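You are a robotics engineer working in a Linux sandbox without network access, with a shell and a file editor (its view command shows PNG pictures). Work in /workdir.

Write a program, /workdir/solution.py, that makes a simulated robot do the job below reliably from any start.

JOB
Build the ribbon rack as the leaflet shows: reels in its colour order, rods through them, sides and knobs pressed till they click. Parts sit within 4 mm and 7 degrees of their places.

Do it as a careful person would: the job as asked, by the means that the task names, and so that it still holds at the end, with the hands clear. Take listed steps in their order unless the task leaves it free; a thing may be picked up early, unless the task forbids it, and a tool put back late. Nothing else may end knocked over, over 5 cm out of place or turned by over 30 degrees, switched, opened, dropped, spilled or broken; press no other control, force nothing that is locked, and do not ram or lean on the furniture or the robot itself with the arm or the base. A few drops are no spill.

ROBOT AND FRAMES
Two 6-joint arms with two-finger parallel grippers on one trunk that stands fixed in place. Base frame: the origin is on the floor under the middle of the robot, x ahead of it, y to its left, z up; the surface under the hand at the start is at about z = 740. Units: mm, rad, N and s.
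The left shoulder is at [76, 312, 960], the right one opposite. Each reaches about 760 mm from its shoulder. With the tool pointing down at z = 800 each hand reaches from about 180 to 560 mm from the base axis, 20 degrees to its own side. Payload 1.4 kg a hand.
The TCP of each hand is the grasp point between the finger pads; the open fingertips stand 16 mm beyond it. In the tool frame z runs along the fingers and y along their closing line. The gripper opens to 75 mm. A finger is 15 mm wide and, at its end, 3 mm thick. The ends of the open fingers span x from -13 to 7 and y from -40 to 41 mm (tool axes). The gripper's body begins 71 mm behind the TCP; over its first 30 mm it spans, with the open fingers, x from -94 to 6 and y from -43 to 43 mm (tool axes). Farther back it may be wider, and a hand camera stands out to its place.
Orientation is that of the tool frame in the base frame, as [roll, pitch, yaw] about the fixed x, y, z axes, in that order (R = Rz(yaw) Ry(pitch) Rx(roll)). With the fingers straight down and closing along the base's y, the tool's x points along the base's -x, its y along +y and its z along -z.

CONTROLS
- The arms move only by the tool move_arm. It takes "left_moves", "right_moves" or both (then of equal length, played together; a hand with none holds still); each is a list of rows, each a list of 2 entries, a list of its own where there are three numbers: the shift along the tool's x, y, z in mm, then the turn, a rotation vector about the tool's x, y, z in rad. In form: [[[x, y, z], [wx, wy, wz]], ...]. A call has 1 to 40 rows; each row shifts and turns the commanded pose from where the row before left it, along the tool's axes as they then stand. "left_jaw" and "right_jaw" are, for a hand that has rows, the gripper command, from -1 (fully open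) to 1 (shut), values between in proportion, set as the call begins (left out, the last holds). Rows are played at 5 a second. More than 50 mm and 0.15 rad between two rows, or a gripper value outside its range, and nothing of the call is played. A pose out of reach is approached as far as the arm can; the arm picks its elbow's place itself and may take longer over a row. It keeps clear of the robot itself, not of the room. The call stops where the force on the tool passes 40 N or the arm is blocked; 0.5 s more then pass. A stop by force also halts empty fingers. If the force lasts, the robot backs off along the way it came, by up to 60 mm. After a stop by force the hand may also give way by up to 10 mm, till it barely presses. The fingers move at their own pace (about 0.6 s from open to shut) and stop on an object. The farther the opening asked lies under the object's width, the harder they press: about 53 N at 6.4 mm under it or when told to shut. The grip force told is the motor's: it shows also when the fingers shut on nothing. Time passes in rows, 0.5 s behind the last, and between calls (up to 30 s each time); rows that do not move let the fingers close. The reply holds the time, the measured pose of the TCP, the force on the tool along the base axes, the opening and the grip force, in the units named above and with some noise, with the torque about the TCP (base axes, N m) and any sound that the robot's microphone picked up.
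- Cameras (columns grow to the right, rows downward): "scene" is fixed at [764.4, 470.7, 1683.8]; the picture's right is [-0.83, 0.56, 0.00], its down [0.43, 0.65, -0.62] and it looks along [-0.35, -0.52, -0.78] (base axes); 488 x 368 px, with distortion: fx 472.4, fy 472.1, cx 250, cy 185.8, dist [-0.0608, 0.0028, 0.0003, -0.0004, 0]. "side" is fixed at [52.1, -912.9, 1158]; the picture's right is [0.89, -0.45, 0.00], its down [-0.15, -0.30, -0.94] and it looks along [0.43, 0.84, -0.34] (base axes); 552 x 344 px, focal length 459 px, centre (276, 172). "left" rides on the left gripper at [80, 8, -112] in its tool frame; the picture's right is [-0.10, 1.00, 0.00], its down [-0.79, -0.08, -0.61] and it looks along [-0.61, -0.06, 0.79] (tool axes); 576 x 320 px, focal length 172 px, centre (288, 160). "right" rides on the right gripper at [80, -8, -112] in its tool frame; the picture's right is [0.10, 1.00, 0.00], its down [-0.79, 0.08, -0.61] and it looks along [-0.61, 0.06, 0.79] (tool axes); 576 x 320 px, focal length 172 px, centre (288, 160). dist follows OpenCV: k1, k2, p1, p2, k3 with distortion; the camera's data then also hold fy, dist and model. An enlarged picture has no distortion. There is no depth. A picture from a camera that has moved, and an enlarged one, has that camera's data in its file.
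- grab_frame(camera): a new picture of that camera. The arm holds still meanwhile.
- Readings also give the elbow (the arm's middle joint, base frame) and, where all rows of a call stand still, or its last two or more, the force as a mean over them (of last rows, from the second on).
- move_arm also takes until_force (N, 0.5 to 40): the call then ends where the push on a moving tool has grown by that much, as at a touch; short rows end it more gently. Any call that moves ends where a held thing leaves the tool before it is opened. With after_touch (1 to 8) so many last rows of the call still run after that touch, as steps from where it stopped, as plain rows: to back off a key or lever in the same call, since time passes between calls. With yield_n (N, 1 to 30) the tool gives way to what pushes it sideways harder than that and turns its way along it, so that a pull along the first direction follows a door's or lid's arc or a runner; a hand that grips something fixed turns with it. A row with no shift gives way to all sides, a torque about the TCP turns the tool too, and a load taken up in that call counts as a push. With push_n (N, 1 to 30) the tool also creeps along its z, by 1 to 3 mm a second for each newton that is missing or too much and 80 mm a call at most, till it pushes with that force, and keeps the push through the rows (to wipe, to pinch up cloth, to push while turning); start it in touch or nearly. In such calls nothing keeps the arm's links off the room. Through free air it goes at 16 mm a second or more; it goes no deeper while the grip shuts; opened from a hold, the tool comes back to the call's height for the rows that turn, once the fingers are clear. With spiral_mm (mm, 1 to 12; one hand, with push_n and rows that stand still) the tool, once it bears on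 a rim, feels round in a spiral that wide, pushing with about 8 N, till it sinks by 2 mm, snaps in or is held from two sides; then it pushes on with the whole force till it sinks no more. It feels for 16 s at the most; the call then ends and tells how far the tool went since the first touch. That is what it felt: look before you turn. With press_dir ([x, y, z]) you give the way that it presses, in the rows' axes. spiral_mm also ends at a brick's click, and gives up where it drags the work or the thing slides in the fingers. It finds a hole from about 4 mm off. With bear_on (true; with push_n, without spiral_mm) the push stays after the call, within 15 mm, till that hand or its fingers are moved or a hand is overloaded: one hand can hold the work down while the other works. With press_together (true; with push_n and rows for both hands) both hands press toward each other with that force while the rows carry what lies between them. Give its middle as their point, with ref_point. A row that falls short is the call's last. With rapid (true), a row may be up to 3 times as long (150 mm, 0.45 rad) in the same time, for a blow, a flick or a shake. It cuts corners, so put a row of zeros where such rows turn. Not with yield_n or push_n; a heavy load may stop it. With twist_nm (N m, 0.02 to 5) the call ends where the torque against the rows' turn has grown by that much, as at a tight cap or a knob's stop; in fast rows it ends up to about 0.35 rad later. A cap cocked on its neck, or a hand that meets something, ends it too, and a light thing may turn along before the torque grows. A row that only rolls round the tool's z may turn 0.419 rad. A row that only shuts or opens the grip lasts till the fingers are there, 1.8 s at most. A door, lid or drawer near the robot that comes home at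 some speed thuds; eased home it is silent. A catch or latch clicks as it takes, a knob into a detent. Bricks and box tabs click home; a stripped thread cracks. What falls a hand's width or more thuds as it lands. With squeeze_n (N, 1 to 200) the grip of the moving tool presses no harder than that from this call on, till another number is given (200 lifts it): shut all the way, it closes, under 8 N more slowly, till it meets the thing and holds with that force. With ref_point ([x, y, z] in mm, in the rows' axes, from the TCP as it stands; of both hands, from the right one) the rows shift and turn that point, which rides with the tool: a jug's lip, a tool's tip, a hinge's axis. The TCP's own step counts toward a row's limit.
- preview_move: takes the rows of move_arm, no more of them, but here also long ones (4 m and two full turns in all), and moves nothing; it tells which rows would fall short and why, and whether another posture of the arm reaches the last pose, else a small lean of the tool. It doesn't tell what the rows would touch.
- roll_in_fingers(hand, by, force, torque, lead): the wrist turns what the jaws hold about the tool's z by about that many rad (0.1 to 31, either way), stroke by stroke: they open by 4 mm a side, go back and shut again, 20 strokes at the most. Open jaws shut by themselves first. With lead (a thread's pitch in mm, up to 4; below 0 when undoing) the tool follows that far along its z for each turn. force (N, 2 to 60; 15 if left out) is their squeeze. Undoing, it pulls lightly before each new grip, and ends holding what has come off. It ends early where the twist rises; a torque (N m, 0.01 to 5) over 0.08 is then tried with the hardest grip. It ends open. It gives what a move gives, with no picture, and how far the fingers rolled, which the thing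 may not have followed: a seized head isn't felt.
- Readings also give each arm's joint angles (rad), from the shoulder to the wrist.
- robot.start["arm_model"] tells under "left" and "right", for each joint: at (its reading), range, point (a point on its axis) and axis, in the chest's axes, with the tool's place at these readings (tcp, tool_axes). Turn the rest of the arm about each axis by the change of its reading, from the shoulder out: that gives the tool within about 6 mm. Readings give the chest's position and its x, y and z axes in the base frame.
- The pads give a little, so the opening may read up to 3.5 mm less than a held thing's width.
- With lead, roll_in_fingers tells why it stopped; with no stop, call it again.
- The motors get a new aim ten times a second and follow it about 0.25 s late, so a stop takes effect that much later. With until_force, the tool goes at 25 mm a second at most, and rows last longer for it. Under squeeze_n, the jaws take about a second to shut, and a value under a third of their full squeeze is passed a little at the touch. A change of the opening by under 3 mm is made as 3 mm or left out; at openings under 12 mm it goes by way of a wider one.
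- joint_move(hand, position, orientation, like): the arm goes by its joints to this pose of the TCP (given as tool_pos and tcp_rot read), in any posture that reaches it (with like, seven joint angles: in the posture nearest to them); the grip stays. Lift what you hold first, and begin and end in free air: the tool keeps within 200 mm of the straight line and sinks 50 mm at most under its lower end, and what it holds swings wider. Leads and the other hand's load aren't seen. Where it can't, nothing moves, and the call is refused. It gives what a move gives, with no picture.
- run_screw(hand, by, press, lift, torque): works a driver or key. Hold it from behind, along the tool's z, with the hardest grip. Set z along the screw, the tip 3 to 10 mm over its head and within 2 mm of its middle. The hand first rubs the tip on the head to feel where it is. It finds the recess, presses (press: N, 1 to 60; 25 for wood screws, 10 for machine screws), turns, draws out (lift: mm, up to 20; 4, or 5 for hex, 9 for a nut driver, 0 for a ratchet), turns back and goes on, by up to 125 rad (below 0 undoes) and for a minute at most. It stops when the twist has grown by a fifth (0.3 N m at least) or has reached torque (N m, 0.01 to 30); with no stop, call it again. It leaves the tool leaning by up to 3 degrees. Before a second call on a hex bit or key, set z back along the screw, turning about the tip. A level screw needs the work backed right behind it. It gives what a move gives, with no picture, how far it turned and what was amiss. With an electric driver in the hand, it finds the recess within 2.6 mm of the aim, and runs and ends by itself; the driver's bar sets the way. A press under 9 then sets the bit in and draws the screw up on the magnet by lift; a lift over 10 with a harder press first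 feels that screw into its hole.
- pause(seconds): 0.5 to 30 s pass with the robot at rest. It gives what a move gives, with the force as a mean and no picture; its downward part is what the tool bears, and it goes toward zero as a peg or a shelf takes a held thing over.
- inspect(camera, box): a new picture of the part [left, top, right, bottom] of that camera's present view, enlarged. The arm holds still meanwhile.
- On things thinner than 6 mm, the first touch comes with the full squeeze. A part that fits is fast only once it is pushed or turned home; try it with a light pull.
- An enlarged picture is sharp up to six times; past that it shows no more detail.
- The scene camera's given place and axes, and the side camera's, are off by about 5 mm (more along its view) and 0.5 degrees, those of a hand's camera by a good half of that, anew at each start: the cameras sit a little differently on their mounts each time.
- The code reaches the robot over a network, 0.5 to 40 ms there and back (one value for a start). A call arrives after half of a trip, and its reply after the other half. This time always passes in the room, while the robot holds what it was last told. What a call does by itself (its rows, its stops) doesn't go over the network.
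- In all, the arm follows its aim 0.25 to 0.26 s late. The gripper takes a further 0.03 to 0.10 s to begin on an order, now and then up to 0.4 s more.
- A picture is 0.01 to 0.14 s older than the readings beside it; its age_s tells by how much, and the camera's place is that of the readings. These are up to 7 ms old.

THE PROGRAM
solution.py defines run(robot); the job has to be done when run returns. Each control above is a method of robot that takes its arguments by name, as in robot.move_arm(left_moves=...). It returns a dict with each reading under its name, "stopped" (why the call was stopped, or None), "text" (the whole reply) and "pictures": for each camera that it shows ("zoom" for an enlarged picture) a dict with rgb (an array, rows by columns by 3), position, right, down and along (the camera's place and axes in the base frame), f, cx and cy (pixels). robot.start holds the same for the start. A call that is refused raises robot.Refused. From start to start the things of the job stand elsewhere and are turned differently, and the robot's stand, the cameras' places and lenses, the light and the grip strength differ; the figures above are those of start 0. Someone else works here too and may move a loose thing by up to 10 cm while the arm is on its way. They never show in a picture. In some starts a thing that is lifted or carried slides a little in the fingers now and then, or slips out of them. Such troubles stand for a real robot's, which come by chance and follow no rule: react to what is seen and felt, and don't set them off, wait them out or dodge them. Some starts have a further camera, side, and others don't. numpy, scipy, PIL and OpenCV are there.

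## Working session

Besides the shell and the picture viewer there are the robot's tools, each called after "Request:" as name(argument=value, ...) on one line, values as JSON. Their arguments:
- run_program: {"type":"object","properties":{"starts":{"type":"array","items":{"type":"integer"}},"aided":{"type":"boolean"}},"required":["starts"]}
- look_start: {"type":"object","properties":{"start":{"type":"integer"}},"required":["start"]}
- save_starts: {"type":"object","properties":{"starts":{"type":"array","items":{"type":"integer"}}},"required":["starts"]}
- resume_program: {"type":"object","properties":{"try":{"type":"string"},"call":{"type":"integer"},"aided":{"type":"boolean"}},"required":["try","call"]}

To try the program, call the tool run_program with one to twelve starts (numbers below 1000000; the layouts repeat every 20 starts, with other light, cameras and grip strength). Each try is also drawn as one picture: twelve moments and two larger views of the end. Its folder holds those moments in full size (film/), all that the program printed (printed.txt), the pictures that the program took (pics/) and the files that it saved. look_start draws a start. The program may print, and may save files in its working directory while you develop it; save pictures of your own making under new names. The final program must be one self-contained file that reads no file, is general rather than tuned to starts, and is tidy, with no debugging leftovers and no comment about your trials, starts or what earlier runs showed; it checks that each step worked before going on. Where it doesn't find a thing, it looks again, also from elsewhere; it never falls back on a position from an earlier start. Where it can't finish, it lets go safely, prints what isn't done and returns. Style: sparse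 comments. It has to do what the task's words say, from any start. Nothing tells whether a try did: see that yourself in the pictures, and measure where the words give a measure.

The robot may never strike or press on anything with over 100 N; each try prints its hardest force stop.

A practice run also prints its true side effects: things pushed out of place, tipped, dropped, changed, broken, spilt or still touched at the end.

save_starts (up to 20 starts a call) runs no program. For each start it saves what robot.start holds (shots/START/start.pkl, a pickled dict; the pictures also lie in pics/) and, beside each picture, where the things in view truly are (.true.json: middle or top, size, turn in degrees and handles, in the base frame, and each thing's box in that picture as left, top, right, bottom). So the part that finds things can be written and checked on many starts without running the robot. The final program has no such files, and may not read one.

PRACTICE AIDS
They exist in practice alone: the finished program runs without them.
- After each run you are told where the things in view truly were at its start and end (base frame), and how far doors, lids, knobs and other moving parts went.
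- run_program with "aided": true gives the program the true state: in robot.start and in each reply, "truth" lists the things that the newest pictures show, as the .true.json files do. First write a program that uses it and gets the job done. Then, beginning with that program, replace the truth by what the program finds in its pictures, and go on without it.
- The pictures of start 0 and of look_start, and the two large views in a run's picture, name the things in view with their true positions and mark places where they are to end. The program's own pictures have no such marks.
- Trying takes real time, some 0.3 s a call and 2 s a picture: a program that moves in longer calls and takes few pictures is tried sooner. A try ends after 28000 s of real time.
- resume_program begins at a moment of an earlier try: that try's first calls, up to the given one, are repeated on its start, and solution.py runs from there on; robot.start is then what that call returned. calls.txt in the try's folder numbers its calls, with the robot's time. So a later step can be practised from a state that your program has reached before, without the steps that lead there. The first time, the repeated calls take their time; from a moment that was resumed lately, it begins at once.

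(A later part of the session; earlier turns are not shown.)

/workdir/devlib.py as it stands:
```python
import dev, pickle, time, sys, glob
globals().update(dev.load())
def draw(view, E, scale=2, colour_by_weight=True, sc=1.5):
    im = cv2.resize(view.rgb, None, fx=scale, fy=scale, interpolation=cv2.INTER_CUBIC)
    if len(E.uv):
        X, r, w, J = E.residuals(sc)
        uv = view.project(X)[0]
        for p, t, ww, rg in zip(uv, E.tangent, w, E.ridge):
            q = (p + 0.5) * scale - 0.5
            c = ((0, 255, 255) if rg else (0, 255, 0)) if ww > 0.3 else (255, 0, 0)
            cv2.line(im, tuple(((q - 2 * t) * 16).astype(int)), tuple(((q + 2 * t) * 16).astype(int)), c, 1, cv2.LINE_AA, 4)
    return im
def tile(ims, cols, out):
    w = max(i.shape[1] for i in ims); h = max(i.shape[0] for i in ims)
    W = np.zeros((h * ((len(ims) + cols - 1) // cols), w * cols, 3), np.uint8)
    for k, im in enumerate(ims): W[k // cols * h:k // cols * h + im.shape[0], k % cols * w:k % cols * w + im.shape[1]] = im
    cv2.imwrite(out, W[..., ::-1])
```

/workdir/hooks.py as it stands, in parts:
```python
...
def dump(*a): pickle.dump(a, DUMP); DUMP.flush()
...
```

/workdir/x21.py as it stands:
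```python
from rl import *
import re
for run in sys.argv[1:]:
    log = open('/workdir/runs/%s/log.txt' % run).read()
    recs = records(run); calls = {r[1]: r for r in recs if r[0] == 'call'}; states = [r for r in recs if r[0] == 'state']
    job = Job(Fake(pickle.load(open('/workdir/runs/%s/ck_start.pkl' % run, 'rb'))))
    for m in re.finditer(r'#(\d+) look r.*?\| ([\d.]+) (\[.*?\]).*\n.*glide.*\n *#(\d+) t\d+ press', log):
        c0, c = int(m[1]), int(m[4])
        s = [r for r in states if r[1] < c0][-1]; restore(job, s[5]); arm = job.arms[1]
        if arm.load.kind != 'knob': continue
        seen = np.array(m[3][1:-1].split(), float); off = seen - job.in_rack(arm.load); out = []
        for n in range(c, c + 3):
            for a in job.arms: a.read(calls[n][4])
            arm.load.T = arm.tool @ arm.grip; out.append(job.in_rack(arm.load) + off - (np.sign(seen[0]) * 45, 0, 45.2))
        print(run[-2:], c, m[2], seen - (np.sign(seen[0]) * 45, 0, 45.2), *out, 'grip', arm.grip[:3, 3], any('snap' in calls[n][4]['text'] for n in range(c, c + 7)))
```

```bash
cd /workdir && python3 x21.py $(cd runs; ls -d 029_*) 2>&1 | cut -c1-200; sed -n 520,600p runs/029_start59/log.txt | cut -c1-180
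```

```text
49 504 0.76 [  0.4 -88.2  -0.5] [  1.7 -79.9  -0.5] [  1.9 -78.5   0.0] [  2.2 -77.4   0.4] grip [-2.2 -0.1 15.1] True
49 567 0.37 [  0.7 -89.4   1.4] [  0.4 -80.5   0.2] [  0.3 -78.9   0.5] [  0.3 -76.7   1.0] grip [-3.6 -0.2 15.3] True
51 691 0.25 [  0.2 -84.6   0.0] [  0.9 -78.4   0.1] [  0.3 -76.5   0.6] [  0.0 -74.7   1.3] grip [-3.3 -0.1 15.9] True
51 758 0.75 [  0.1 -86.0   0.5] [  0.4 -78.0  -0.3] [ -0.2 -76.5   0.0] [ -0.3 -74.4   0.9] grip [-1.7 -0.1 15.3] True
53 523 0.40 [  1.7 -87.8   1.2] [  1.2 -79.9   1.2] [  0.6 -78.0   1.8] [  0.2 -76.1   2.4] grip [-1.5 -0.0 15.6] True
53 587 0.29 [ -0.1 -87.6   0.5] [  0.0 -80.2  -0.2] [ -0.7 -77.8   0.5] [ -0.9 -75.9   1.1] grip [-5.0 -0.2 16.4] True
54 489 0.58 [ -0.2 -87.1   1.1] [  1.2 -78.3  -0.2] [  1.1 -76.9   0.0] [  1.2 -75.6   0.4] grip [-1.4 -0.1 16.2] True
54 550 0.41 [  0.0 -88.6   1.6] [  0.3 -81.3   0.5] [ -0.3 -79.6   0.7] [ -0.7 -77.8   0.9] grip [-0.8 -0.1 15.2] True
55 625 0.31 [  0.7 -87.4   1.2] [  1.2 -79.1   0.3] [  0.4 -76.8   0.9] [ -0.2 -74.4   1.6] grip [-1.5 -0.1 16.6] True
55 690 0.80 [ -0.1 -86.5   0.1] [  0.3 -78.9  -1.1] [ -0.4 -76.1  -0.4] [ -1.5 -74.4   0.2] grip [-1.7 -0.1 14.9] True
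59 561 0.29 [  2.2 -87.9   2.6] [  1.0 -79.5   1.7] [  0.5 -77.7   2.0] [ -0.1 -75.8   2.6] grip [-0.8 -0.0 17.1] True
59 627 0.78 [  3.0 -86.0   3.6] [  3.1 -84.5   2.6] [  2.3 -82.7   2.2] [  1.8 -80.5   2.9] grip [-2.9 -0.0 15.3] False
59 647 0.14 [  0.6 -86.2  -0.5] [  0.7 -82.2   0.1] [  0.2 -80.2  -0.0] [ -0.4 -78.1   0.3] grip [-3.0 -0.0 14.8] False
59 663 0.11 [  1.1 -88.5   1.3] [  1.1 -83.0   0.0] [  0.6 -81.0   0.2] [  0.1 -78.8   0.7] grip [-2.5 -0.0 14.4] False
62 507 0.56 [  0.2 -88.8   0.8] [  1.2 -79.2   0.4] [  1.6 -77.7   0.9] [  1.8 -76.7   1.2] grip [-1.2 -0.1 15.8] False
64 527 0.15 [ -0.4 -85.2  -0.7] [ -0.1 -77.4  -0.3] [ -1.0 -74.9   0.4] [ -2.0 -73.4   0.9] grip [-0.8 -0.0 17.0] True
64 590 0.57 [ -0.6 -88.8  -1.8] [  0.6 -79.7  -1.1] [ -0.2 -76.5  -0.4] [ -0.6 -74.0   0.3] grip [-1.1 -0.2 15.8] True
66 593 0.26 [ -1.2 -87.9   0.6] [  0.9 -78.6   0.3] [  0.7 -76.5   1.0] [  0.6 -75.2   1.4] grip [-1.7 -0.0 15.0] True
66 655 0.58 [  1.7 -87.3  -0.6] [  0.7 -79.0  -0.9] [  0.4 -72.9  -0.3] [  0.7 -70.0   0.8] grip [-0.1 -0.1 16.7] True
67 554 0.18 [ -1.0 -86.6  -0.5] [  0.7 -77.5   0.5] [  1.1 -76.2   1.0] [  1.1 -74.9   1.6] grip [-0.1 -0.1 16.6] True
67 619 0.65 [  0.3 -86.3   0.9] [  0.7 -78.9  -0.2] [  0.8 -76.1   0.1] [  0.8 -73.9   1.1] grip [-0.3 -0.1 16.8] True
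    #609 look r p177 ag 0.78 d0.3 b0.67 | 0.60 [  43.8 -106.3   43.4] r [-0.2  0.1] slip 0.1 err [ 0.5 -1.9  0.6]
    #612 look l p178 ag 0.62 d0.7 b0.57
    glide x1 miss [-0.4  0.1 -1.1] [ 0.2  0.2 -0.2]
    #614 look l p179 ag 0.57 d0.5 b0.60 | base [ 0.5 -1.7  0.1] r [ 0.0 -0.0  0.3]
    glide x1 miss [ 1.2 -1.3  2.2] [-0.1 -0.5  0.1]
    jaws l 20.4
    #617 look r p180 ag 0.79 d0.2 b0.84 | 0.67 [  42.2 -102.3   40.8] r [-0.2  0.2] slip 0.0 err [ 0.3 -2.0  0.2] | base [ 0.6 -2.8  0.1] r [ 0.0 -0.0  0.2]
    settle x6 miss [ 1.9 -0.3  1.0] [-0.2 -0.3  0.1]
    #624 look r p181 ag 0.85 d0.4 b0.90 | 0.78 [ 47.1 -95.8  46.1] r [-0.2  0.3] slip -0.0 err [ 0.7 -2.1 -0.1] | base [ 0.9 -4.0  0.1] r [ 0.0 -0.0 -0.1]
    glide x1 miss [3.1 0.1 3.9] [-0.0 -0.3  0.2]
    #626 look r p182 ag 0.82 d0.5 b0.82 | 0.78 [ 48.0 -86.0  48.8] r [0.1 0.1] slip -0.0 err [ 0.9 -2.0  0.2]
    glide x1 miss [ 2.9 -7.4  2.9] [-1.3 -0.2 -0.8]
    #627 t1145 press
      push right F [ 3.8 -9.1 -0.7] at [  47.7 -100.1   56.5] left F [-7.8 10.1 -1.3] at [46.1 84.5 55.2]
      push right F [ -1.5 -15.1  -0.7] at [ 47.3 -98.1  57.2] left F [-5.3 15.9 -2.2] at [45.8 82.7 56.3]
      push right F [ -3.0 -18.3  -1.5] at [ 47.0 -96.1  57.6] left F [-8.9 20.7 -2.8] at [45.5 81.2 57.0]
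      push right F [  2.0 -22.1  -0.4] at [ 46.8 -94.9  57.9] left F [-2.2 22.9 -3.6] at [45.4 79.8 57.7]
      push right F [  2.2 -25.7  -0.8] at [ 46.5 -93.4  58.4] left F [-1.0 25.8 -3.5] at [45.4 78.4 58.4]
      push right F [ -3.4 -25.9  -0.4] at [ 44.6 -78.8  64.8] left F [-3.1 29.7 -3.9] at [45.3 76.3 59.3]
      push right F [-2.0 -2.7 -0.3] at [ 46.0 -84.3  63.5] left F [ 2.8  1.0 -0.7] at [45.2 82.5 56.1]
      push right F [ 2.9 -1.8 -0.0] at [ 46.3 -85.3  63.4] left F [ 4.1 -1.0 -0.2] at [45.9 83.6 56.0]
    glide x1 miss [-0.8  1.2 -0.7] [0.0 0.2 0.3]
    TRUTH left knob off by [ 1.9 -7.2  0.5] at [  46.5 -112.0   45.0] yaw -73.0 tilt 26
    #637 look r p183 ag 0.80 d1.1 b0.92 | 0.14 [  44.6 -100.1   45.4] r [0.0 0.2] slip -0.1 err [ 0.9 -7.4 -0.5]
    settle x6 miss [0.9 0.0 1.8] [-0.2 -0.3  0.0]
    #644 look r p184 ag 0.80 d0.7 b0.93 | 0.12 [ 45.0 -96.8  46.8] r [-0.2 -0.1] slip -0.0 err [ 0.5 -7.6  0.1]
    glide x1 miss [ 0.5  0.4 -0.5] [-0.1  0.1 -0.3]
    #646 look r p185 ag 0.80 d0.5 b0.92 | 0.14 [ 45.6 -86.2  44.7] r [ 0.2 -0.4] slip -0.1 err [ 0.9 -8.1  0.2]
    glide x1 miss [ 0.7 -5.2  0.3] [-0.9  0.2 -0.4]
    #647 t1177 press
      push right F [ 1.0 -9.0 -1.4] at [ 46.2 -97.1  53.9] left F [-3.7  9.1 -1.1] at [45.8 83.6 55.9]
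      push right F [ -1.6 -15.3  -1.1] at [ 45.7 -95.0  54.2] left F [-3.7 15.3 -2.4] at [45.6 81.9 56.8]
      push right F [ -3.4 -18.4  -0.9] at [ 45.4 -92.9  54.6] left F [-4.4 18.6 -1.9] at [45.6 80.3 57.6]
      push right F [ -0.4 -22.1  -1.0] at [ 45.2 -91.7  55.2] left F [-0.4 21.9 -2.3] at [45.8 78.9 58.5]
      push right F [ -0.1 -25.1  -0.9] at [ 44.9 -90.3  55.4] left F [-2.7 26.6 -4.2] at [45.9 77.5 59.6]
      push right F [ -3.9 -26.6  -2.1] at [ 44.7 -89.4  55.6] left F [-1.3 27.7 -2.2] at [45.9 76.4 60.3]
      push right F [ 7.4 -2.0 -0.4] at [ 46.0 -95.6  54.2] left F [-2.6  3.8  0.7] at [45.4 82.1 57.3]
      push right F [ 4.5 -1.6 -0.3] at [ 46.1 -96.5  54.0] left F [-1.7  1.0  0.4] at [45.9 83.1 57.0]
    glide x1 miss [-2.2  1.3 -1.4] [-0.1  0.6  0.2]
    #657 look r p186 ag 0.79 d1.1 b0.93 | 0.11 [ 43.3 -99.6  44.3] r [-0.1 -0.0] slip -0.0 err [ 1.1 -7.9 -0.4]
    settle x2 miss [-0.2  1.1  0.2] [-0.0  0.1  0.1]
    #660 look r p187 ag 0.79 d0.8 b0.91 | 0.11 [ 44.0 -96.0  45.3] r [ 0.0 -0.0] slip -0.1 err [ 0.4 -7.4 -0.3]
    glide x1 miss [ 1.1 -1.1  1.7] [ 0.1 -0.2 -0.1]
    #662 look r p188 ag 0.79 d0.6 b0.91 | 0.11 [ 46.1 -88.5  46.5] r [ 0.0 -0.4] slip -0.0 err [ 0.4 -7.7 -0.5]
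    glide x1 miss [ 0.9 -5.8  0.2] [-1.1  0.1 -0.6]
    #663 t1200 press
      push right F [-0.5 -9.3 -1.5] at [ 46.6 -97.2  54.2] left F [-4.8  9.9 -1.0] at [46.4 82.7 57.5]
      push right F [ -1.3 -13.8  -1.8] at [ 46.1 -95.1  54.6] left F [-7.0 16.3 -2.2] at [46.6 81.3 58.5]
      push right F [ -2.2 -18.5  -2.9] at [ 45.8 -93.3  54.9] left F [-6.1 20.7 -3.3] at [46.3 79.9 59.1]
      push right F [ -2.3 -21.6  -2.0] at [ 45.4 -91.7  55.2] left F [-7.3 23.2 -4.2] at [46.1 78.4 59.7]
      push right F [ -0.3 -25.4  -2.9] at [ 45.1 -90.3  55.4] left F [-3.2 25.7 -3.5] at [46.2 77.2 60.2]
      push right F [ -2.3 -27.4  -2.0] at [ 44.8 -89.4  55.6] left F [-0.9 27.9 -5.2] at [46.4 75.9 60.9]
      push right F [ 5.0 -2.9 -0.3] at [ 46.1 -95.9  54.1] left F [ 3.1  2.2 -0.6] at [45.8 82.2 57.4]
      push right F [ 3.4 -1.9 -0.8] at [ 46.3 -96.8  53.9] left F [ 0.3 -0.1 -0.1] at [46.2 83.1 57.2]
    glide x1 miss [-2.5  1.1 -1.8] [-0.1  0.4  0.2]
    SNAG the left knob does not click
CHECKPOINT before recover call 672
#672 t1212 recover
  glide x1 miss [ 0.7 -0.3 -0.4] [-0.1 -0.3 -0.1]
  glide x1 miss [ 0.4 -0.7 -1.0] [-0.1 -0.4  0.4]
#678 t1221 install left knob
  #680 look l p189 ag 0.60 d1.3 b0.71
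  #680 t1221 set_knob right
    #682 look r p190 ag 0.75 d1.6 b0.84 | 0.31 [  42.6 -122.9   61.3] r [0.2 0.1] slip -0.0 err [ 0.9 -6.4 -0.3]
    #682 t1223 find_in_hand right
      refit 0.00 [  45.0 -126.4   61.3] [0.3 0.0] 2 views
      refit 0.58 [  44.8 -130.1   60.4] [-66.0   1.0] 2 views
    slid p191 ag 0.59 [ 1.1 -2.7  0.5]
    TRUTH left knob off by [ 0.9 -2.7 -0.5] at [  45.5 -133.0   60.0] yaw -74.0 tilt 24
    #687 look r p192 ag 0.75 d0.3 b0.90 | 0.58 [  42.6 -126.8   60.3] r [-66.0   1.0] slip -0.0 err [ 0.8 -3.0 -0.4]
    SNAG the right hand cannot get there
CHECKPOINT before recover call 687
#687 t1223 recover
#690 t1229 install left knob
  #690 t1229 put_down right
    #691 t1235 shed right
      glide x1 miss [-1.0 -0.2 -0.5] [-0.2  0.4 -0.2]
      glide x1 miss [ 0.5  0.1 -2.5] [-0.0  0.1 -0.1]
  #698 t1261 find left knob
    refit 0.68 [  58.5 -108.0   10.9] [-89.0  -0.6] 3 views
  found p193 ag 0.68 [  58.5 -108.0   10.9] [-89.0  -0.6] [ 2.0 -0.0 -0.9]
```

```bash
cd /workdir && cat x19.py x20.py; cat rl.py
```

```text
import pickle, numpy as np
np.set_printoptions(suppress=True, linewidth=200, precision=1)
D = pickle.load(open('/tmp/drag.pkl', 'rb'))
C0 = np.array([[-9, -9, -14, -20, -19, -14], [8, 8, 7, 20, 19, 14.0]]); S = np.array([[0, -2.7, -1.6, 0, -7, 0], [0, 1.9, 1.4, 0, -7, 0]]); LD = np.array([0, -4, -3.7, 2, 2, 0])
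def sim(slow, fast, cross, clip, keep, old=False):
    out = [[] for j in range(6)]
    for k in D:
        c = C0.copy(); f = np.zeros((2, 6)); last = None
        for call, aim, q, heading, run, drag, g, load in D[k]:
            if last is not None: f *= np.exp(-np.abs(q - last).sum() / keep)
            last = q
            pred = drag * 1000 if old else c + f + S * g + LD * bool(load and 'side' in load)
            up = heading > 0; e = (1000 * (aim - q) - np.where(up, pred[1], pred[0]))
            for j in range(6):
                if run[j] > 0.007 and run[j] < 0.4: out[j].append(abs(e[j]))
            e = np.clip(e, -clip, clip) * (run > 0.007)
            c += slow * e * np.where(up, [[0], [1]], [[1], [0]]); f += fast * e * np.where(up, [[cross], [1]], [[1], [cross]])
    return np.array([np.mean(np.minimum(o, 20)) for o in out]), np.array([np.percentile(o, 90) for o in out])
print('old', *sim(0, 0, 0, 0, 1, True))
for a in ((0, 0, 0, 0, 1), (0.15, 0, 0, 8, 1), (0.4, 0, 0, 8, 1), (0.1, 0.3, 0, 10, 1), (0.1, 0.5, 0, 10, 1), (0.1, 0.5, 0.4, 10, 1), (0.1, 0.5, 0.4, 10, 0.4), (0.1, 0.5, 0.4, 20, 0.4), (0.1, 0.3, 0.6, 15, 0.4), (0.1, 0.4, 0.4, 15, 0.2), (0.15, 0.3, 0.4, 10, 0.4), (0.1, 0.4, 0.4, 10, 3)): print(a, *sim(*a))
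from rl import *
for r in records(sys.argv[1]):
    if r[0] == 'drag' and int(sys.argv[2]) <= r[1] <= int(sys.argv[3]):
        _, call, name, aim, q, heading, run, drag, g = r
        pred = np.where(heading > 0, drag[1], drag[0])
        print(call, name[0], 'q', np.round(q * 1000), 'head', heading.astype(int), 'run', np.round(run * 1000).astype(int), 'err', np.round(1000 * (aim - q - pred)).astype(int))
from devlib import *
import json
np.set_printoptions(suppress=True, linewidth=200, precision=1, floatmode="fixed")
def pic(path):
    d = json.load(open(path + '.json')); d['rgb'] = cv2.imread(path + '.png')[..., ::-1]; return d
def listing(run):
    return sorted(f[:-5] for f in glob.glob('/workdir/runs/%s/pics/*.json' % run))
class Fake:
    class Refused(Exception): pass
    def __init__(self, start): self.start = start
def job_at(run, call):
    run = '/workdir/runs/' + run
    state = pickle.load(open("%s/ck_%d.pkl" % (run, call), "rb")); robot = Fake(pickle.load(open(run + "/ck_start.pkl", "rb")))
    job = Job(robot); job.scene.T = state["scene"]
    for n, T in state["parts"].items(): job.parts[n].T = T
    for a, s in zip(job.arms, state["arms"]): vars(a).update({k: v for k, v in s.items() if k != "drag"}, load=s["load"] and job.parts[s["load"]])
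    for k, v in state["lists"].items(): setattr(job, k, type(getattr(job, k))(job.parts[n] for n in v))
    return job
def records(run):
    out = []
    with open('/workdir/runs/%s/dump.pkl' % run, 'rb') as f:
        while True:
            try: out.append(pickle.load(f))
            except Exception: return out
def restore(job, state):
    job.scene.T = state["scene"]
    for n, T in state["parts"].items(): job.parts[n].T = T
    for a, s in zip(job.arms, state["arms"]): vars(a).update(copy.deepcopy({k: v for k, v in s.items() if k != "drag"}), load=s["load"] and job.parts[s["load"]])
    for k, v in state["lists"].items(): setattr(job, k, type(getattr(job, k))(job.parts[n] for n in v))
class Replay:
    """job = Replay(run).at(call, name): the state before that look; pictures come from the record."""
    class Refused(Exception): pass
    def __init__(self, run):
        self.run, self.recs = run, records(run); self.start = pickle.load(open('/workdir/runs/%s/ck_start.pkl' % run, 'rb'))
        self.calls = {r[1]: r for r in self.recs if r[0] == 'call'}; self.states = [r for r in self.recs if r[0] == 'state']
        self.files = {}
        for f in listing(run):
            d = json.load(open(f + '.json')); self.files[self.key(d)] = f
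        self.job = Job(self); self.kit0 = self.states[0][5]['kit']
    def key(self, d): return tuple(np.round([*d['position'], d['f'], d['cx'], d['cy'], d.get('age_s', 0)], 2))
    def at(self, call, name):
        r = [r for r in self.states if r[2] == name and r[1] <= call][-1]; restore(self.job, r[5]); self.n = r[1]
        self.args = [self.job.arms[x[1] == 'right'] if isinstance(x, tuple) and x[0] == 'arm' else self.job.parts[x[1]] if isinstance(x, tuple) and x[0] == 'part' else {self.job.parts[k]: v for k, v in x.items()} if isinstance(x, dict) else x for x in r[3]]; self.kw = r[4]
        return self.job
    def next(self, camera, **kw):
        while True:
            self.n += 1; r = self.calls[self.n]
            if r[2] not in ('inspect', 'grab_frame'): raise StopIteration('no picture at %d' % self.n)
            if r[3]['camera'] == camera: break
        p = list(r[4]['pictures'].values())[0]; p = dict(p, rgb=cv2.imread(self.files[self.key(p)] + '.png')[..., ::-1])
        return dict(r[4], pictures={camera: p, 'zoom': p})
    grab_frame = inspect = next
    def truth(self, call, name):
        return [(np.array(t['centre']) - self.kit0, t.get('yaw'), t.get('tilt')) for t in self.calls[call][4].get('truth') or [] if t['name'] == name]
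class Rerun(Replay):
    """Serves every recorded reply in turn, so that the same code can be stepped through."""
    def __getattr__(self, name):
        if name in ('move_arm', 'joint_move', 'pause'):
            def f(**kw):
                self.n += 1; r = self.calls[self.n]; assert r[2] == name, (self.n, r[2], name); return r[4]
            return f
```

```bash
cd /workdir && cat > x23.py <<'P'
import pickle, numpy as np, glob
np.set_printoptions(suppress=True, linewidth=200, precision=1)
def records(path):
    out = []
    with open(path, 'rb') as f:
        while True:
            try: out.append(pickle.load(f))
            except Exception: return out
import os
if not os.path.exists('/tmp/drag2.pkl'):
    D = {}
    for p in sorted(glob.glob('runs/029_*/dump.pkl')):
        load = {}
        for r in records(p):
            if r[0] == 'state': load = dict(zip(('left', 'right'), [a['load'] for a in r[5]['arms']]))
            if r[0] == 'drag': D.setdefault((p, r[2]), []).append((r[1], *r[3:], load.get(r[2])))
    pickle.dump(D, open('/tmp/drag2.pkl', 'wb'))
D = pickle.load(open('/tmp/drag2.pkl', 'rb'))
C0 = np.array([[-9, -9, -14, -20, -19, -14], [8, 8, 7, 20, 19, 14.0]]); S = np.array([[0, -2.7, -1.6, 0, -7, 0], [0, 1.9, 1.4, 0, -7, 0]]); LD = np.array([0, -4, -3.7, 2, 2, 0])
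def sim(slow, fast, cross, clip, keep, scross=0, q3=0, old=False):
    out = [[] for j in range(6)]
    for k in D:
        c = C0.copy(); f = np.zeros((2, 6)); last = None
        for call, aim, q, heading, run, drag, g, load in D[k]:
            if last is not None: f *= np.exp(-np.abs(q - last).sum() / keep)
            last = q
            pred = drag * 1000 if old else c + f + S * g + LD * bool(load and 'side' in load)
            up = heading > 0; e = (1000 * (aim - q) - np.where(up, pred[1], pred[0]))
            for j in range(6):
                if run[j] > 0.007 and run[j] < 0.4: out[j].append(abs(e[j]))
            e = np.clip(e, -clip, clip) * (run > 0.007)
            c += slow * e * np.where(up, [[scross], [1]], [[1], [scross]]) * (q[2] > q3); f += fast * e * np.where(up, [[cross], [1]], [[1], [cross]])
    return np.array([np.mean(np.minimum(o, 20)) for o in out]), np.array([np.percentile(o, 90) for o in out]), np.array([np.percentile(o, 98) for o in out])
print('old', *sim(0, 0, 0, 0, 1, old=True))
for a in ((0.15, 0, 0, 8, 1), (0.4, 0, 0, 10, 1, 0.25), (0.08, 0.35, 0.4, 10, 1), (0.08, 0.35, 0.4, 10, 1, 0.4), (0.08, 0.35, 0.4, 10, 0.5), (0.08, 0.35, 0.4, 10, 2), (0.05, 0.35, 0.4, 10, 1), (0.12, 0.3, 0.4, 10, 1), (0.08, 0.25, 0.4, 10, 1), (0.08, 0.35, 0.4, 6, 1), (0.08, 0.35, 0.4, 10, 1, 0, 0.8), (0.08, 0.35, 0.1, 10, 1)): print(a, *sim(*a))
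P
python3 x23.py
```

```text
old [2.2 3.5 5.  5.2 3.1 3.6] [ 4.5  7.2 10.6 11.2  5.8  7.3] [ 7.3 13.1 17.5 18.4 24.6 12. ]
(0.15, 0, 0, 8, 1) [2.3 3.6 5.3 5.5 3.  3.6] [ 4.6  7.7 11.  11.5  5.8  7.2] [ 7.9 14.  19.1 19.1 15.9 11.9]
(0.4, 0, 0, 10, 1, 0.25) [2.2 3.5 5.  5.2 3.1 3.6] [ 4.5  7.3 10.6 11.2  5.8  7.3] [ 7.3 13.1 17.6 18.3 24.6 12. ]
(0.08, 0.35, 0.4, 10, 1) [2.1 3.3 5.  5.1 3.  3.4] [ 4.3  7.  10.6 10.9  5.6  6.8] [ 6.9 11.8 18.1 17.2 19.1 11.1]
(0.08, 0.35, 0.4, 10, 1, 0.4) [2.1 3.3 4.9 5.1 3.  3.4] [ 4.2  6.9 10.4 11.   5.8  6.8] [ 7.1 11.8 17.8 17.3 18.7 11. ]
(0.08, 0.35, 0.4, 10, 0.5) [2.1 3.4 5.1 5.2 3.  3.4] [ 4.4  7.1 10.8 11.1  5.6  6.9] [ 7.  12.2 18.4 17.5 18.1 11.1]
(0.08, 0.35, 0.4, 10, 2) [2.1 3.3 4.9 5.1 3.  3.4] [ 4.3  7.  10.4 10.7  5.6  6.7] [ 6.8 11.8 18.  17.2 19.7 11. ]
(0.05, 0.35, 0.4, 10, 1) [2.1 3.4 5.1 5.2 3.  3.4] [ 4.3  7.1 10.7 11.2  5.8  6.7] [ 6.9 12.2 18.4 17.8 17.5 11.1]
(0.12, 0.3, 0.4, 10, 1) [2.1 3.3 5.  5.1 3.  3.4] [ 4.3  6.9 10.4 10.9  5.7  6.8] [ 6.9 11.9 18.1 17.4 20.  11.3]
(0.08, 0.25, 0.4, 10, 1) [2.1 3.4 5.1 5.2 3.  3.4] [ 4.4  7.1 10.8 11.   5.7  6.9] [ 7.3 12.2 18.2 17.6 17.6 11. ]
(0.08, 0.35, 0.4, 6, 1) [2.1 3.4 5.1 5.2 2.9 3.4] [ 4.3  7.3 10.9 11.3  5.6  6.8] [ 7.1 12.8 18.6 18.2 15.1 11.2]
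(0.08, 0.35, 0.4, 10, 1, 0, 0.8) [2.1 3.4 5.  5.1 3.  3.4] [ 4.3  7.1 10.6 10.9  5.6  6.8] [ 6.9 11.9 18.1 17.2 19.1 11.1]
(0.08, 0.35, 0.1, 10, 1) [2.1 3.4 5.  5.1 3.  3.4] [ 4.3  7.  10.7 11.   5.7  6.9] [ 7.  11.9 18.4 17.1 19.6 11. ]
```

```bash
cd /workdir && grep -n "install\|SNAG" runs/029_start57/log.txt | head -20; sed -n 215,262p runs/029_start57/log.txt | cut -c1-170
```

```text
28:#42 t81 install pink reel
52:#65 t123 install purple reel
77:#88 t162 install blue reel
118:#131 t243 install teal reel
165:#179 t315 install red reel
191:#203 t356 install orange reel
218:#229 t404 install yellow reel
270:#283 t516 install green reel
321:    SNAG the green reel does not go in
325:#344 t639 install green reel
388:#411 t764 install left side
423:#454 t823 install right side
470:    SNAG the right side does not find its slot
474:#506 t913 install right side
515:    SNAG the right side does not find its slot
519:#551 t979 install right side
577:    SNAG the right side does not find its slot
581:#615 t1078 install right side
589:    SNAG the right hand does not know its way
593:#627 t1093 install right side
    glide x1 miss [ 0.6 -0.2 -0.4] [-0.2  0.1 -0.2]
    #229 look r p72 ag 0.82 d0.2 b0.87 | 0.74 [-46.7  11.7  45.0] r [ 0.0 -0.2]
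CHECKPOINT orange reel call 229
#229 t404 install yellow reel
  missing p73 ag 0.74 {'right side': np.float64(0.23)}
  #232 t410 pick yellow reel left cost 8.2 w21 z[ 0.6  0.0 -0.8] rest [-45.0 165.0]
    #235 look l p74 ag 0.71 d2.6 b0.82 | 0.60 [115.1 234.9  27.0] r [ 0.0 -0.3]
    glide x1 miss [0.2 0.7 1.5] [ 0.4  0.2 -0.2]
    #237 look l p75 ag 0.75 d0.8 b0.60 | 0.65 [113.7 235.0  27.1] r [ 0.1 -0.5]
    glide x1 miss [ 0.5 -1.2  1.7] [-0.2 -0.1 -0.2]
    jaws l 20.9
    #240 look l p76 ag 0.69 d0.7 b0.60 | 0.72 [114.3 233.3  26.9] r [-0.8 -1.6] slip 0.0
    glide x1 miss [-0.0 -0.3 -1.3] [-0.1 -0.0  0.1]
  #241 t438 put_down left
    #243 look l p77 ag 0.73 d1.7 b0.75 | 0.73 [-42.0 166.2  56.2] r [0.3 0.3] slip 0.0
    glide x1 miss [1.3 0.7 0.2] [ 0.1 -0.0 -0.1]
    #245 look l p78 ag 0.74 d0.7 b0.78 | 0.78 [-42.7 165.9  38.1] r [ 0.1 -0.1] slip 0.0
    settle x1 miss [-0.1 -1.0  0.5] [-0.1 -0.1 -0.3]
    glide x1 miss [0.7 1.2 3.1] [-0.1  0.1  0.3]
    #248 look l p79 ag 0.74 d0.3 b0.79 | 0.77 [-44.1 166.0  28.3] r [-0.2  0.6] slip 0.0
    glide x1 miss [-0.8  1.6 -1.1] [0.2 0.1 0.4]
    #251 look l p80 ag 0.75 d0.9 b0.77 | 0.72 [-43.5 166.2  26.8] r [-0.1  1.1] err [-2.0 -0.2  0.2]
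  #251 t451 pick yellow reel right cost 3.6 w54 z[-0.0  0.2 -1.0] rest None
    #255 look r p81 ag 0.76 d0.5 b0.64 | 0.91 [-45.8 166.9  26.8] r [-0.7  0.5]
    glide x1 miss [1.5 1.2 1.5] [ 0.1 -0.1  0.0]
    #257 look r p82 ag 0.82 d0.6 b0.60 | 0.89 [-45.9 166.8  26.9] r [0.3 0.3]
    settle x1 miss [ 1.2  0.6 -0.2] [ 0.2 -0.2 -0.4]
    glide x1 miss [0.6 0.4 0.7] [-0.1 -0.2  0.1]
    jaws r 54.0
    #261 look r p83 ag 0.76 d0.7 b0.60 | 0.77 [-46.3 165.8  27.9] r [1.1 0.2] slip -0.7
    glide x1 miss [ 0.0  0.0 -2.9] [-0.1  0.1  0.1]
  #262 t480 set_reel right
    #265 look r p84 ag 0.72 d1.0 b0.85 | 0.59 [-47.6 -29.9  98.2] r [14.6 -0.5] slip 1.0
    glide x1 miss [ 0.8 -0.5 -0.9] [0.1 0.1 0.1]
    #267 look r p85 ag 0.70 d0.3 b0.81 | 0.68 [-44.4 -20.0  62.1] r [12.6  0.0] slip -1.3
    glide x1 miss [ 0.6 -0.8 -0.1] [-0.4 -0.2  0.0]
    steer x1 miss [ 0.6 -0.8 -0.1] [-0.4 -0.2  0.0]
    glide x1 miss [ 0.3  1.7 -0.8] [-0.0 -0.1  0.3]
    steer x1 miss [ 0.3  1.7 -0.8] [-0.0 -0.1  0.3]
    glide x1 miss [1.1 2.0 3.6] [ 0.5 -0.1 -0.2]
    glide x1 miss [1.7 1.7 7.6] [ 0.6 -0.1  0.3]
    glide x1 miss [ 2.6 -4.0  6.4] [-1.3 -0.6 -0.0]
    glide x1 miss [ 2.5 -6.1  6.3] [-1.3 -0.6 -0.1]
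    glide x1 miss [ 2.6 -8.2  6.3] [-1.2 -0.6 -0.3]
    steer x4 miss [ 2.6 -3.1  1.0] [-1.2 -0.6 -0.3]
    #275 look r p86 ag 0.55 d1.1 b0.72 | 0.17 [-43.0 -18.2  47.8] r [ 0.6 -0.1] slip 2.2 err [ 1.5 -1.2  1.2]
    #275 t508 find_in_hand right
      refit 0.21 [-43.9 -18.0  48.0] [ 0.8 -0.3] 2 views
```

```bash
cd /workdir && sed -n 262,392p runs/029_start57/log.txt | cut -c1-150; cat x22.py
```

```text
      refit 0.21 [-43.9 -18.0  48.0] [ 0.8 -0.3] 2 views
      refit 0.50 [-44.2 -18.2  48.9] [17.8 -0.3] 2 views
    slid p87 ag 0.05 [ 1.5 -1.0 -0.0]
    #280 look r p88 ag 0.66 d0.1 b0.72 | 0.47 [-43.0 -18.9  48.7] r [18.1 -0.3] slip 0.4
    glide x1 miss [-0.2  2.7 -1.3] [ 0.3  0.6 -0.2]
    TRUTH yellow reel off by [  0.5 -29.2  -9.2] at [-45.5 -42.0  36.0] yaw 59.0 tilt 0
    #283 look r p89 ag 0.73 d1.3 b0.84 | 0.27 [-45.7 -11.2  45.1] r [-0.3  1.2] err [  0.2 -30.8  -9.1]
CHECKPOINT yellow reel call 283
#283 t516 install green reel
  missing p90 ag 0.73 {'right side': np.float64(0.24)}
  #286 t522 pick green reel right cost 1.3 w54 z[ 0.0  0.0 -1.0] rest None
    #289 look r p91 ag 0.68 d1.0 b0.91 | 0.84 [ -45.2 -234.4   27.0] r [0.0 0.1]
    glide x1 miss [-0.5  1.1  0.1] [-0.0  0.1  0.1]
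    #291 look r p92 ag 0.78 d0.4 b0.88 | 0.89 [ -44.9 -234.2   27.0] r [0.4 0.0]
    glide x1 miss [ 1.3  0.6 -0.1] [-0.1 -0.0  0.4]
    jaws r 53.6
    #294 look r p93 ag 0.76 d0.5 b0.60 | 0.85 [ -43.7 -235.6   27.1] r [0.4 0.3] slip -0.1
    glide x1 miss [-0.4 -0.5 -2.0] [ 0.1  0.1 -0.1]
  #295 t540 set_reel right
    #297 look r p94 ag 0.68 d0.8 b0.69 | 0.68 [-46.5 -56.5 101.2] r [13.6  0.3] slip 0.0 err [ 2.0  0.4 -0.2]
    glide x1 miss [-0.7 -1.2 12.1] [ 0.4 -0.2 -0.2]
    #299 look r p95 ag 0.77 d0.4 b0.81 | 0.87 [-46.2 -46.4  75.0] r [13.9 -0.1] slip -0.4
    settle x4 miss [ 2.9  4.2 11.7] [ 2.2 -0.4 -0.3]
    glide x1 miss [ 2.7  6.9 19.6] [ 2.8 -1.1  0.1]
    glide x1 miss [ 3.3 11.4 25.8] [ 4.9 -1.5  0.4]
    glide x1 miss [ 5.9 13.3 25.6] [ 5.5 -1.6  0.2]
    glide x1 miss [ 8.0 15.2 24.3] [ 6.4 -1.8  0.1]
    steer x4 miss [ 3.1  8.2 17.3] [ 6.4 -1.8  0.1]
    glide x1 miss [ 2.2 -5.5 -9.1] [-5.1 -1.0  0.3]
    glide x1 miss [5.9 4.8 6.9] [ 1.3 -1.3  0.3]
    TRUTH yellow reel off by [  6.1 -27.2  -9.2] at [-39.5 -40.0  36.0] yaw 60.0 tilt 0
    #310 look r p96 ag 0.53 d1.2 b0.87 | 0.18 [-39.4 -39.9  71.6] r [14.3  0.9] slip -1.4 err [1.1 1.6 3.4]
    #310 t576 find_in_hand right
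      refit 0.21 [-40.4 -39.4  71.0] [14.3  0.6] 2 views
      refit 0.79 [-40.6 -38.0  75.7] [-5.9  0.1] 2 views
    slid p97 ag 0.60 [ 1.2  0.1 -1.4]
    #315 look r p98 ag 0.77 d0.1 b0.83 | 0.76 [-39.6 -39.1  75.1] r [-5.9  0.3] slip -0.0
    settle x4 miss [-0.5  8.5  8.5] [ 3.6  0.4 -0.0]
    glide x1 miss [-1.2  8.4 18.6] [ 5.0  0.1 -0.1]
    glide x1 miss [ 0.6 12.2 24.8] [ 6.7 -0.8  0.5]
    glide x1 miss [ 0.4 13.5 24.6] [ 8.2 -0.2 -0.2]
    glide x1 miss [-0.3 15.6 24.4] [ 9.6 -0.2 -0.5]
    steer x4 miss [-0.3  8.6 17.4] [ 9.6 -0.2 -0.5]
    glide x1 miss [  0.5  -3.2 -10.4] [-6.5 -0.4  1.0]
    glide x1 miss [-3.3  5.3  6.9] [ 2.5  0.3 -0.2]
    TRUTH yellow reel off by [ -1.3 -23.2  -9.2] at [-46.5 -36.0  36.0] yaw 61.0 tilt 0
    #326 look r p99 ag 0.48 d1.2 b0.83 | 0.12 [-48.9 -37.5  72.7] r [19.1  0.1] slip 2.1 err [ 1.5 -0.9  1.3]
    #326 t605 find_in_hand right
      refit 0.15 [-49.1 -37.3  72.7] [19.1 -0.2] 2 views
      refit 0.92 [-49.1 -38.3  74.7] [ 0.5 -0.2] 2 views
    slid p100 ag 0.83 [ 1.4 -0.0 -0.8]
    #331 look r p101 ag 0.85 d0.2 b0.78 | 0.94 [-48.8 -38.7  74.2] r [ 0.4 -0.0] slip 0.0
    settle x4 miss [-0.6  5.9  8.4] [ 3.3  0.5 -0.1]
    glide x1 miss [-0.4  3.5 18.3] [ 6.1  0.6 -1.2]
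    glide x1 miss [ 4.5  7.8 24.8] [ 6.8 -0.8 -0.5]
    glide x1 miss [ 7.9 10.3 24.6] [ 8.7 -1.7 -1.1]
    glide x1 miss [ 8.5  6.2 25.6] [ 5.8 -3.2 -0.9]
    steer x4 miss [ 2.1 -0.8 18.6] [ 5.8 -3.2 -0.9]
    glide x1 miss [ -1.7  -5.3 -10.8] [-4.6 -0.3  0.4]
    SNAG the green reel does not go in
CHECKPOINT before recover call 340
#340 t634 recover
  glide x1 miss [-1.7  0.3 -6.3] [ 0.1  0.4 -0.0]
#344 t639 install green reel
  TRUTH yellow reel off by [  1.4 -29.3  -9.2] at [-43.5 -42.0  36.0] yaw 63.0 tilt 0
  missing p102 ag 0.74 {'right side': np.float64(0.34)}
  #347 t645 put_down right
    #347 t645 shed right
      glide x1 miss [-1.6 -6.6 -1.1] [-1.0  0.5 -0.1]
      glide x1 miss [-1.6  0.4 -3.5] [0.1 0.4 0.0]
  #351 t657 pick green reel right cost 3.3 w54 z[ 0.0  0.3 -1.0] rest None
    #354 look r p103 ag 0.67 d0.5 b0.60 | 0.69 [ -76.5 -232.3   19.8] r [58.1 -3.2] err [ 2.0  2.3 -2.8]
    glide x1 miss [-4.5 -3.9 -9.0] [-0.8  1.5 -0.4]
    #356 look r p104 ag 0.70 d0.8 b0.60 | 0.65 [ -77.8 -232.5   19.0] r [ 58.9 -10.4] err [ 3.3  2.5 -2.0]
    settle x3 miss [ 0.1 -1.9 -3.2] [-0.5 -0.3  0.0]
    glide x1 miss [0.4 1.5 1.3] [-0.2 -0.3  0.2]
    jaws r 57.6
    #362 look r p105 ag 0.55 d0.6 b0.60 | 0.38 [ -77.7 -230.0   19.6] r [59.8 -9.9] slip 0.7 err [ 0.8  1.5 -2.6]
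    #362 t680 find_in_hand right
      refit 0.31 [ -77.6 -229.4   19.2] [60.1 -9.6] 2 views
      refit 0.39 [ -77.7 -228.7   17.6] [67.2 -8.5] 2 views
    same p106 ag 0.22 [ 0.8  1.5 -2.6]
    glide x1 miss [-0.2  1.2 -0.2] [-0.0 -0.2 -0.2]
  #367 t687 set_reel right
    #370 look r p107 ag 0.63 d1.0 b0.64 | 0.50 [-42.2 -55.9 102.5] r [12.6  0.6] slip 0.9 err [ 1.7  1.9 -1.5]
    glide x1 miss [ 4.9  2.7 12.1] [ 2.1 -0.5 -0.5]
    TRUTH yellow reel off by [  3.8 -21.8  -9.2] at [-41.5 -35.0  36.0] yaw 63.0 tilt 0
    #372 look r p108 ag 0.50 d1.4 b0.59 | 0.24 [-40.6 -42.2  75.9] r [15.6 -0.0] slip 0.6 err [ 1.4  2.2 -1.9]
    #372 t700 find_in_hand right
      refit 0.30 [-41.2 -42.1  75.9] [15.6 -0.4] 2 views
      refit 0.33 [-41.4 -46.4  73.4] [-13.5   1.4] 2 views
    same p109 ag 0.28 [ 1.4  2.2 -1.9]
    settle x4 miss [4.2 7.7 6.1] [ 2.8 -1.7  0.3]
    glide x1 miss [11.8 10.3 10.7] [ 3.0 -4.2  0.8]
    glide x1 miss [16.9 13.6 15.9] [ 4.6 -5.8  1.4]
    glide x1 miss [15.0 13.0 15.0] [ 5.1 -5.0  0.9]
    glide x1 miss [13.2 12.1 13.5] [ 5.1 -4.2  0.5]
    steer x4 miss [6.2 5.1 6.5] [ 5.1 -4.2  0.5]
    glide x1 miss [ -2.4 -18.7 -18.2] [-6.8  1.8 -0.9]
    glide x1 miss [-1.8 -2.1 -6.2] [-1.5  0.4  0.2]
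    TRUTH yellow reel off by [ -1.0 -82.8 -22.2] at [-46.5 -96.0  23.0] yaw 71.0 tilt 31
    #388 look r p110 ag 0.43 d1.0 b0.50 | 0.21 [-47.1 -47.8  58.4] r [12.0  0.4] slip 0.4 err [ 2.1  2.7 -0.4]
    #388 t728 find_in_hand right
      refit 0.14 [-46.3 -47.5  58.4] [12.1  0.3] 2 views
      refit 0.20 [-46.6 -42.9  63.7] [17.4 -0.7] 2 views
    same p111 ag 0.03 [ 2.1  2.7 -0.4]
    settle x4 miss [-1.2 -0.3 -5.9] [-0.7  0.4 -0.1]
    glide x1 miss [ 0.0 -0.3  1.0] [ 0.3  0.2 -0.2]
    steer x1 miss [ 0.0 -0.3  1.0] [ 0.3  0.2 -0.2]
    glide x1 miss [-0.0 -0.6 -2.0] [-0.2  0.2  0.3]
    steer x1 miss [-0.0 -0.6 -2.0] [-0.2  0.2  0.3]
    glide x1 miss [ 1.0 -3.4  0.9] [-0.9 -0.5  0.2]
    glide x1 miss [ 1.3 -6.2  3.8] [-0.8 -0.4 -0.2]
    glide x1 miss [ 0.9 -9.9  6.3] [-0.7 -0.0 -0.6]
    glide x1 miss [  1.1 -11.8   8.8] [-0.6  0.4 -1.2]
    glide x1 miss [  1.3 -11.5  10.7] [-0.5  0.5 -1.4]
    steer x4 miss [ 1.3 -4.5  3.7] [-0.5  0.5 -1.4]
    #404 look r p112 ag 0.44 d1.3 b0.56 | 0.13 [-43.6 -46.7  49.2] r [-0.9 -0.5] slip 0.0 err [ 0.9  2.0 -1.2]
    #404 t756 find_in_hand right
      refit 0.14 [-43.5 -45.9  48.8] [-0.9 -0.9] 2 views
      refit 0.15 [-43.6 -39.7  44.9] [20.4 -1.2] 2 views
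    same p113 ag 0.05 [ 1.9  2.0 -1.2]
    glide x1 miss [-0.6  0.5  0.1] [ 0.2  0.3 -0.0]
    TRUTH green reel off by [-2.6 -9.0 -2.2] at [-47.5 -48.0  43.0] yaw -84.0 tilt 150
    #411 look r p114 ag 0.57 d0.4 b0.67 | 0.24 [-46.1 -39.0  45.6] r [-0.9  1.0] err [-1.4 -9.0 -2.6]
CHECKPOINT green reel call 411
#411 t764 install left side
  #413 t769 find green reel
    refit 0.16 [-46.5 -42.0  45.1] [0.0 0.3] 3 views
    refit 0.78 [-48.1 -49.1  43.1] [ 60.9 -11.8] 3 views
  found p115 ag 0.01 [-48.1 -49.1  43.1] [ 60.9 -11.8] [ 0.6  1.1 -0.1]
from rl import *
# trace of the load (or tool) in the rack's frame from the readings: RUN arm from to
run, k, a, b = sys.argv[1], int(sys.argv[2] == 'r'), int(sys.argv[3]), int(sys.argv[4])
recs = records(run); calls = {r[1]: r for r in recs if r[0] == 'call'}; states = [r for r in recs if r[0] == 'state']
job = Job(Fake(pickle.load(open('/workdir/runs/%s/ck_start.pkl' % run, 'rb')))); arm = job.arms[k]
s = [r for r in states if r[1] <= b][-1]; restore(job, s[5])
for n in range(a, b):
    if calls[n][2] in ('inspect', 'grab_frame'): continue
    for x in job.arms: x.read(calls[n][4])
    T = inv(job.base.T) @ arm.tool
    print(n, calls[n][2], 'tool', T[:3, 3], 'z', np.round(T[:3, 2], 2).tolist(), 'load', arm.load and (T @ arm.grip)[:3, 3], 'F', arm.force, 'open', arm.opening)
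```

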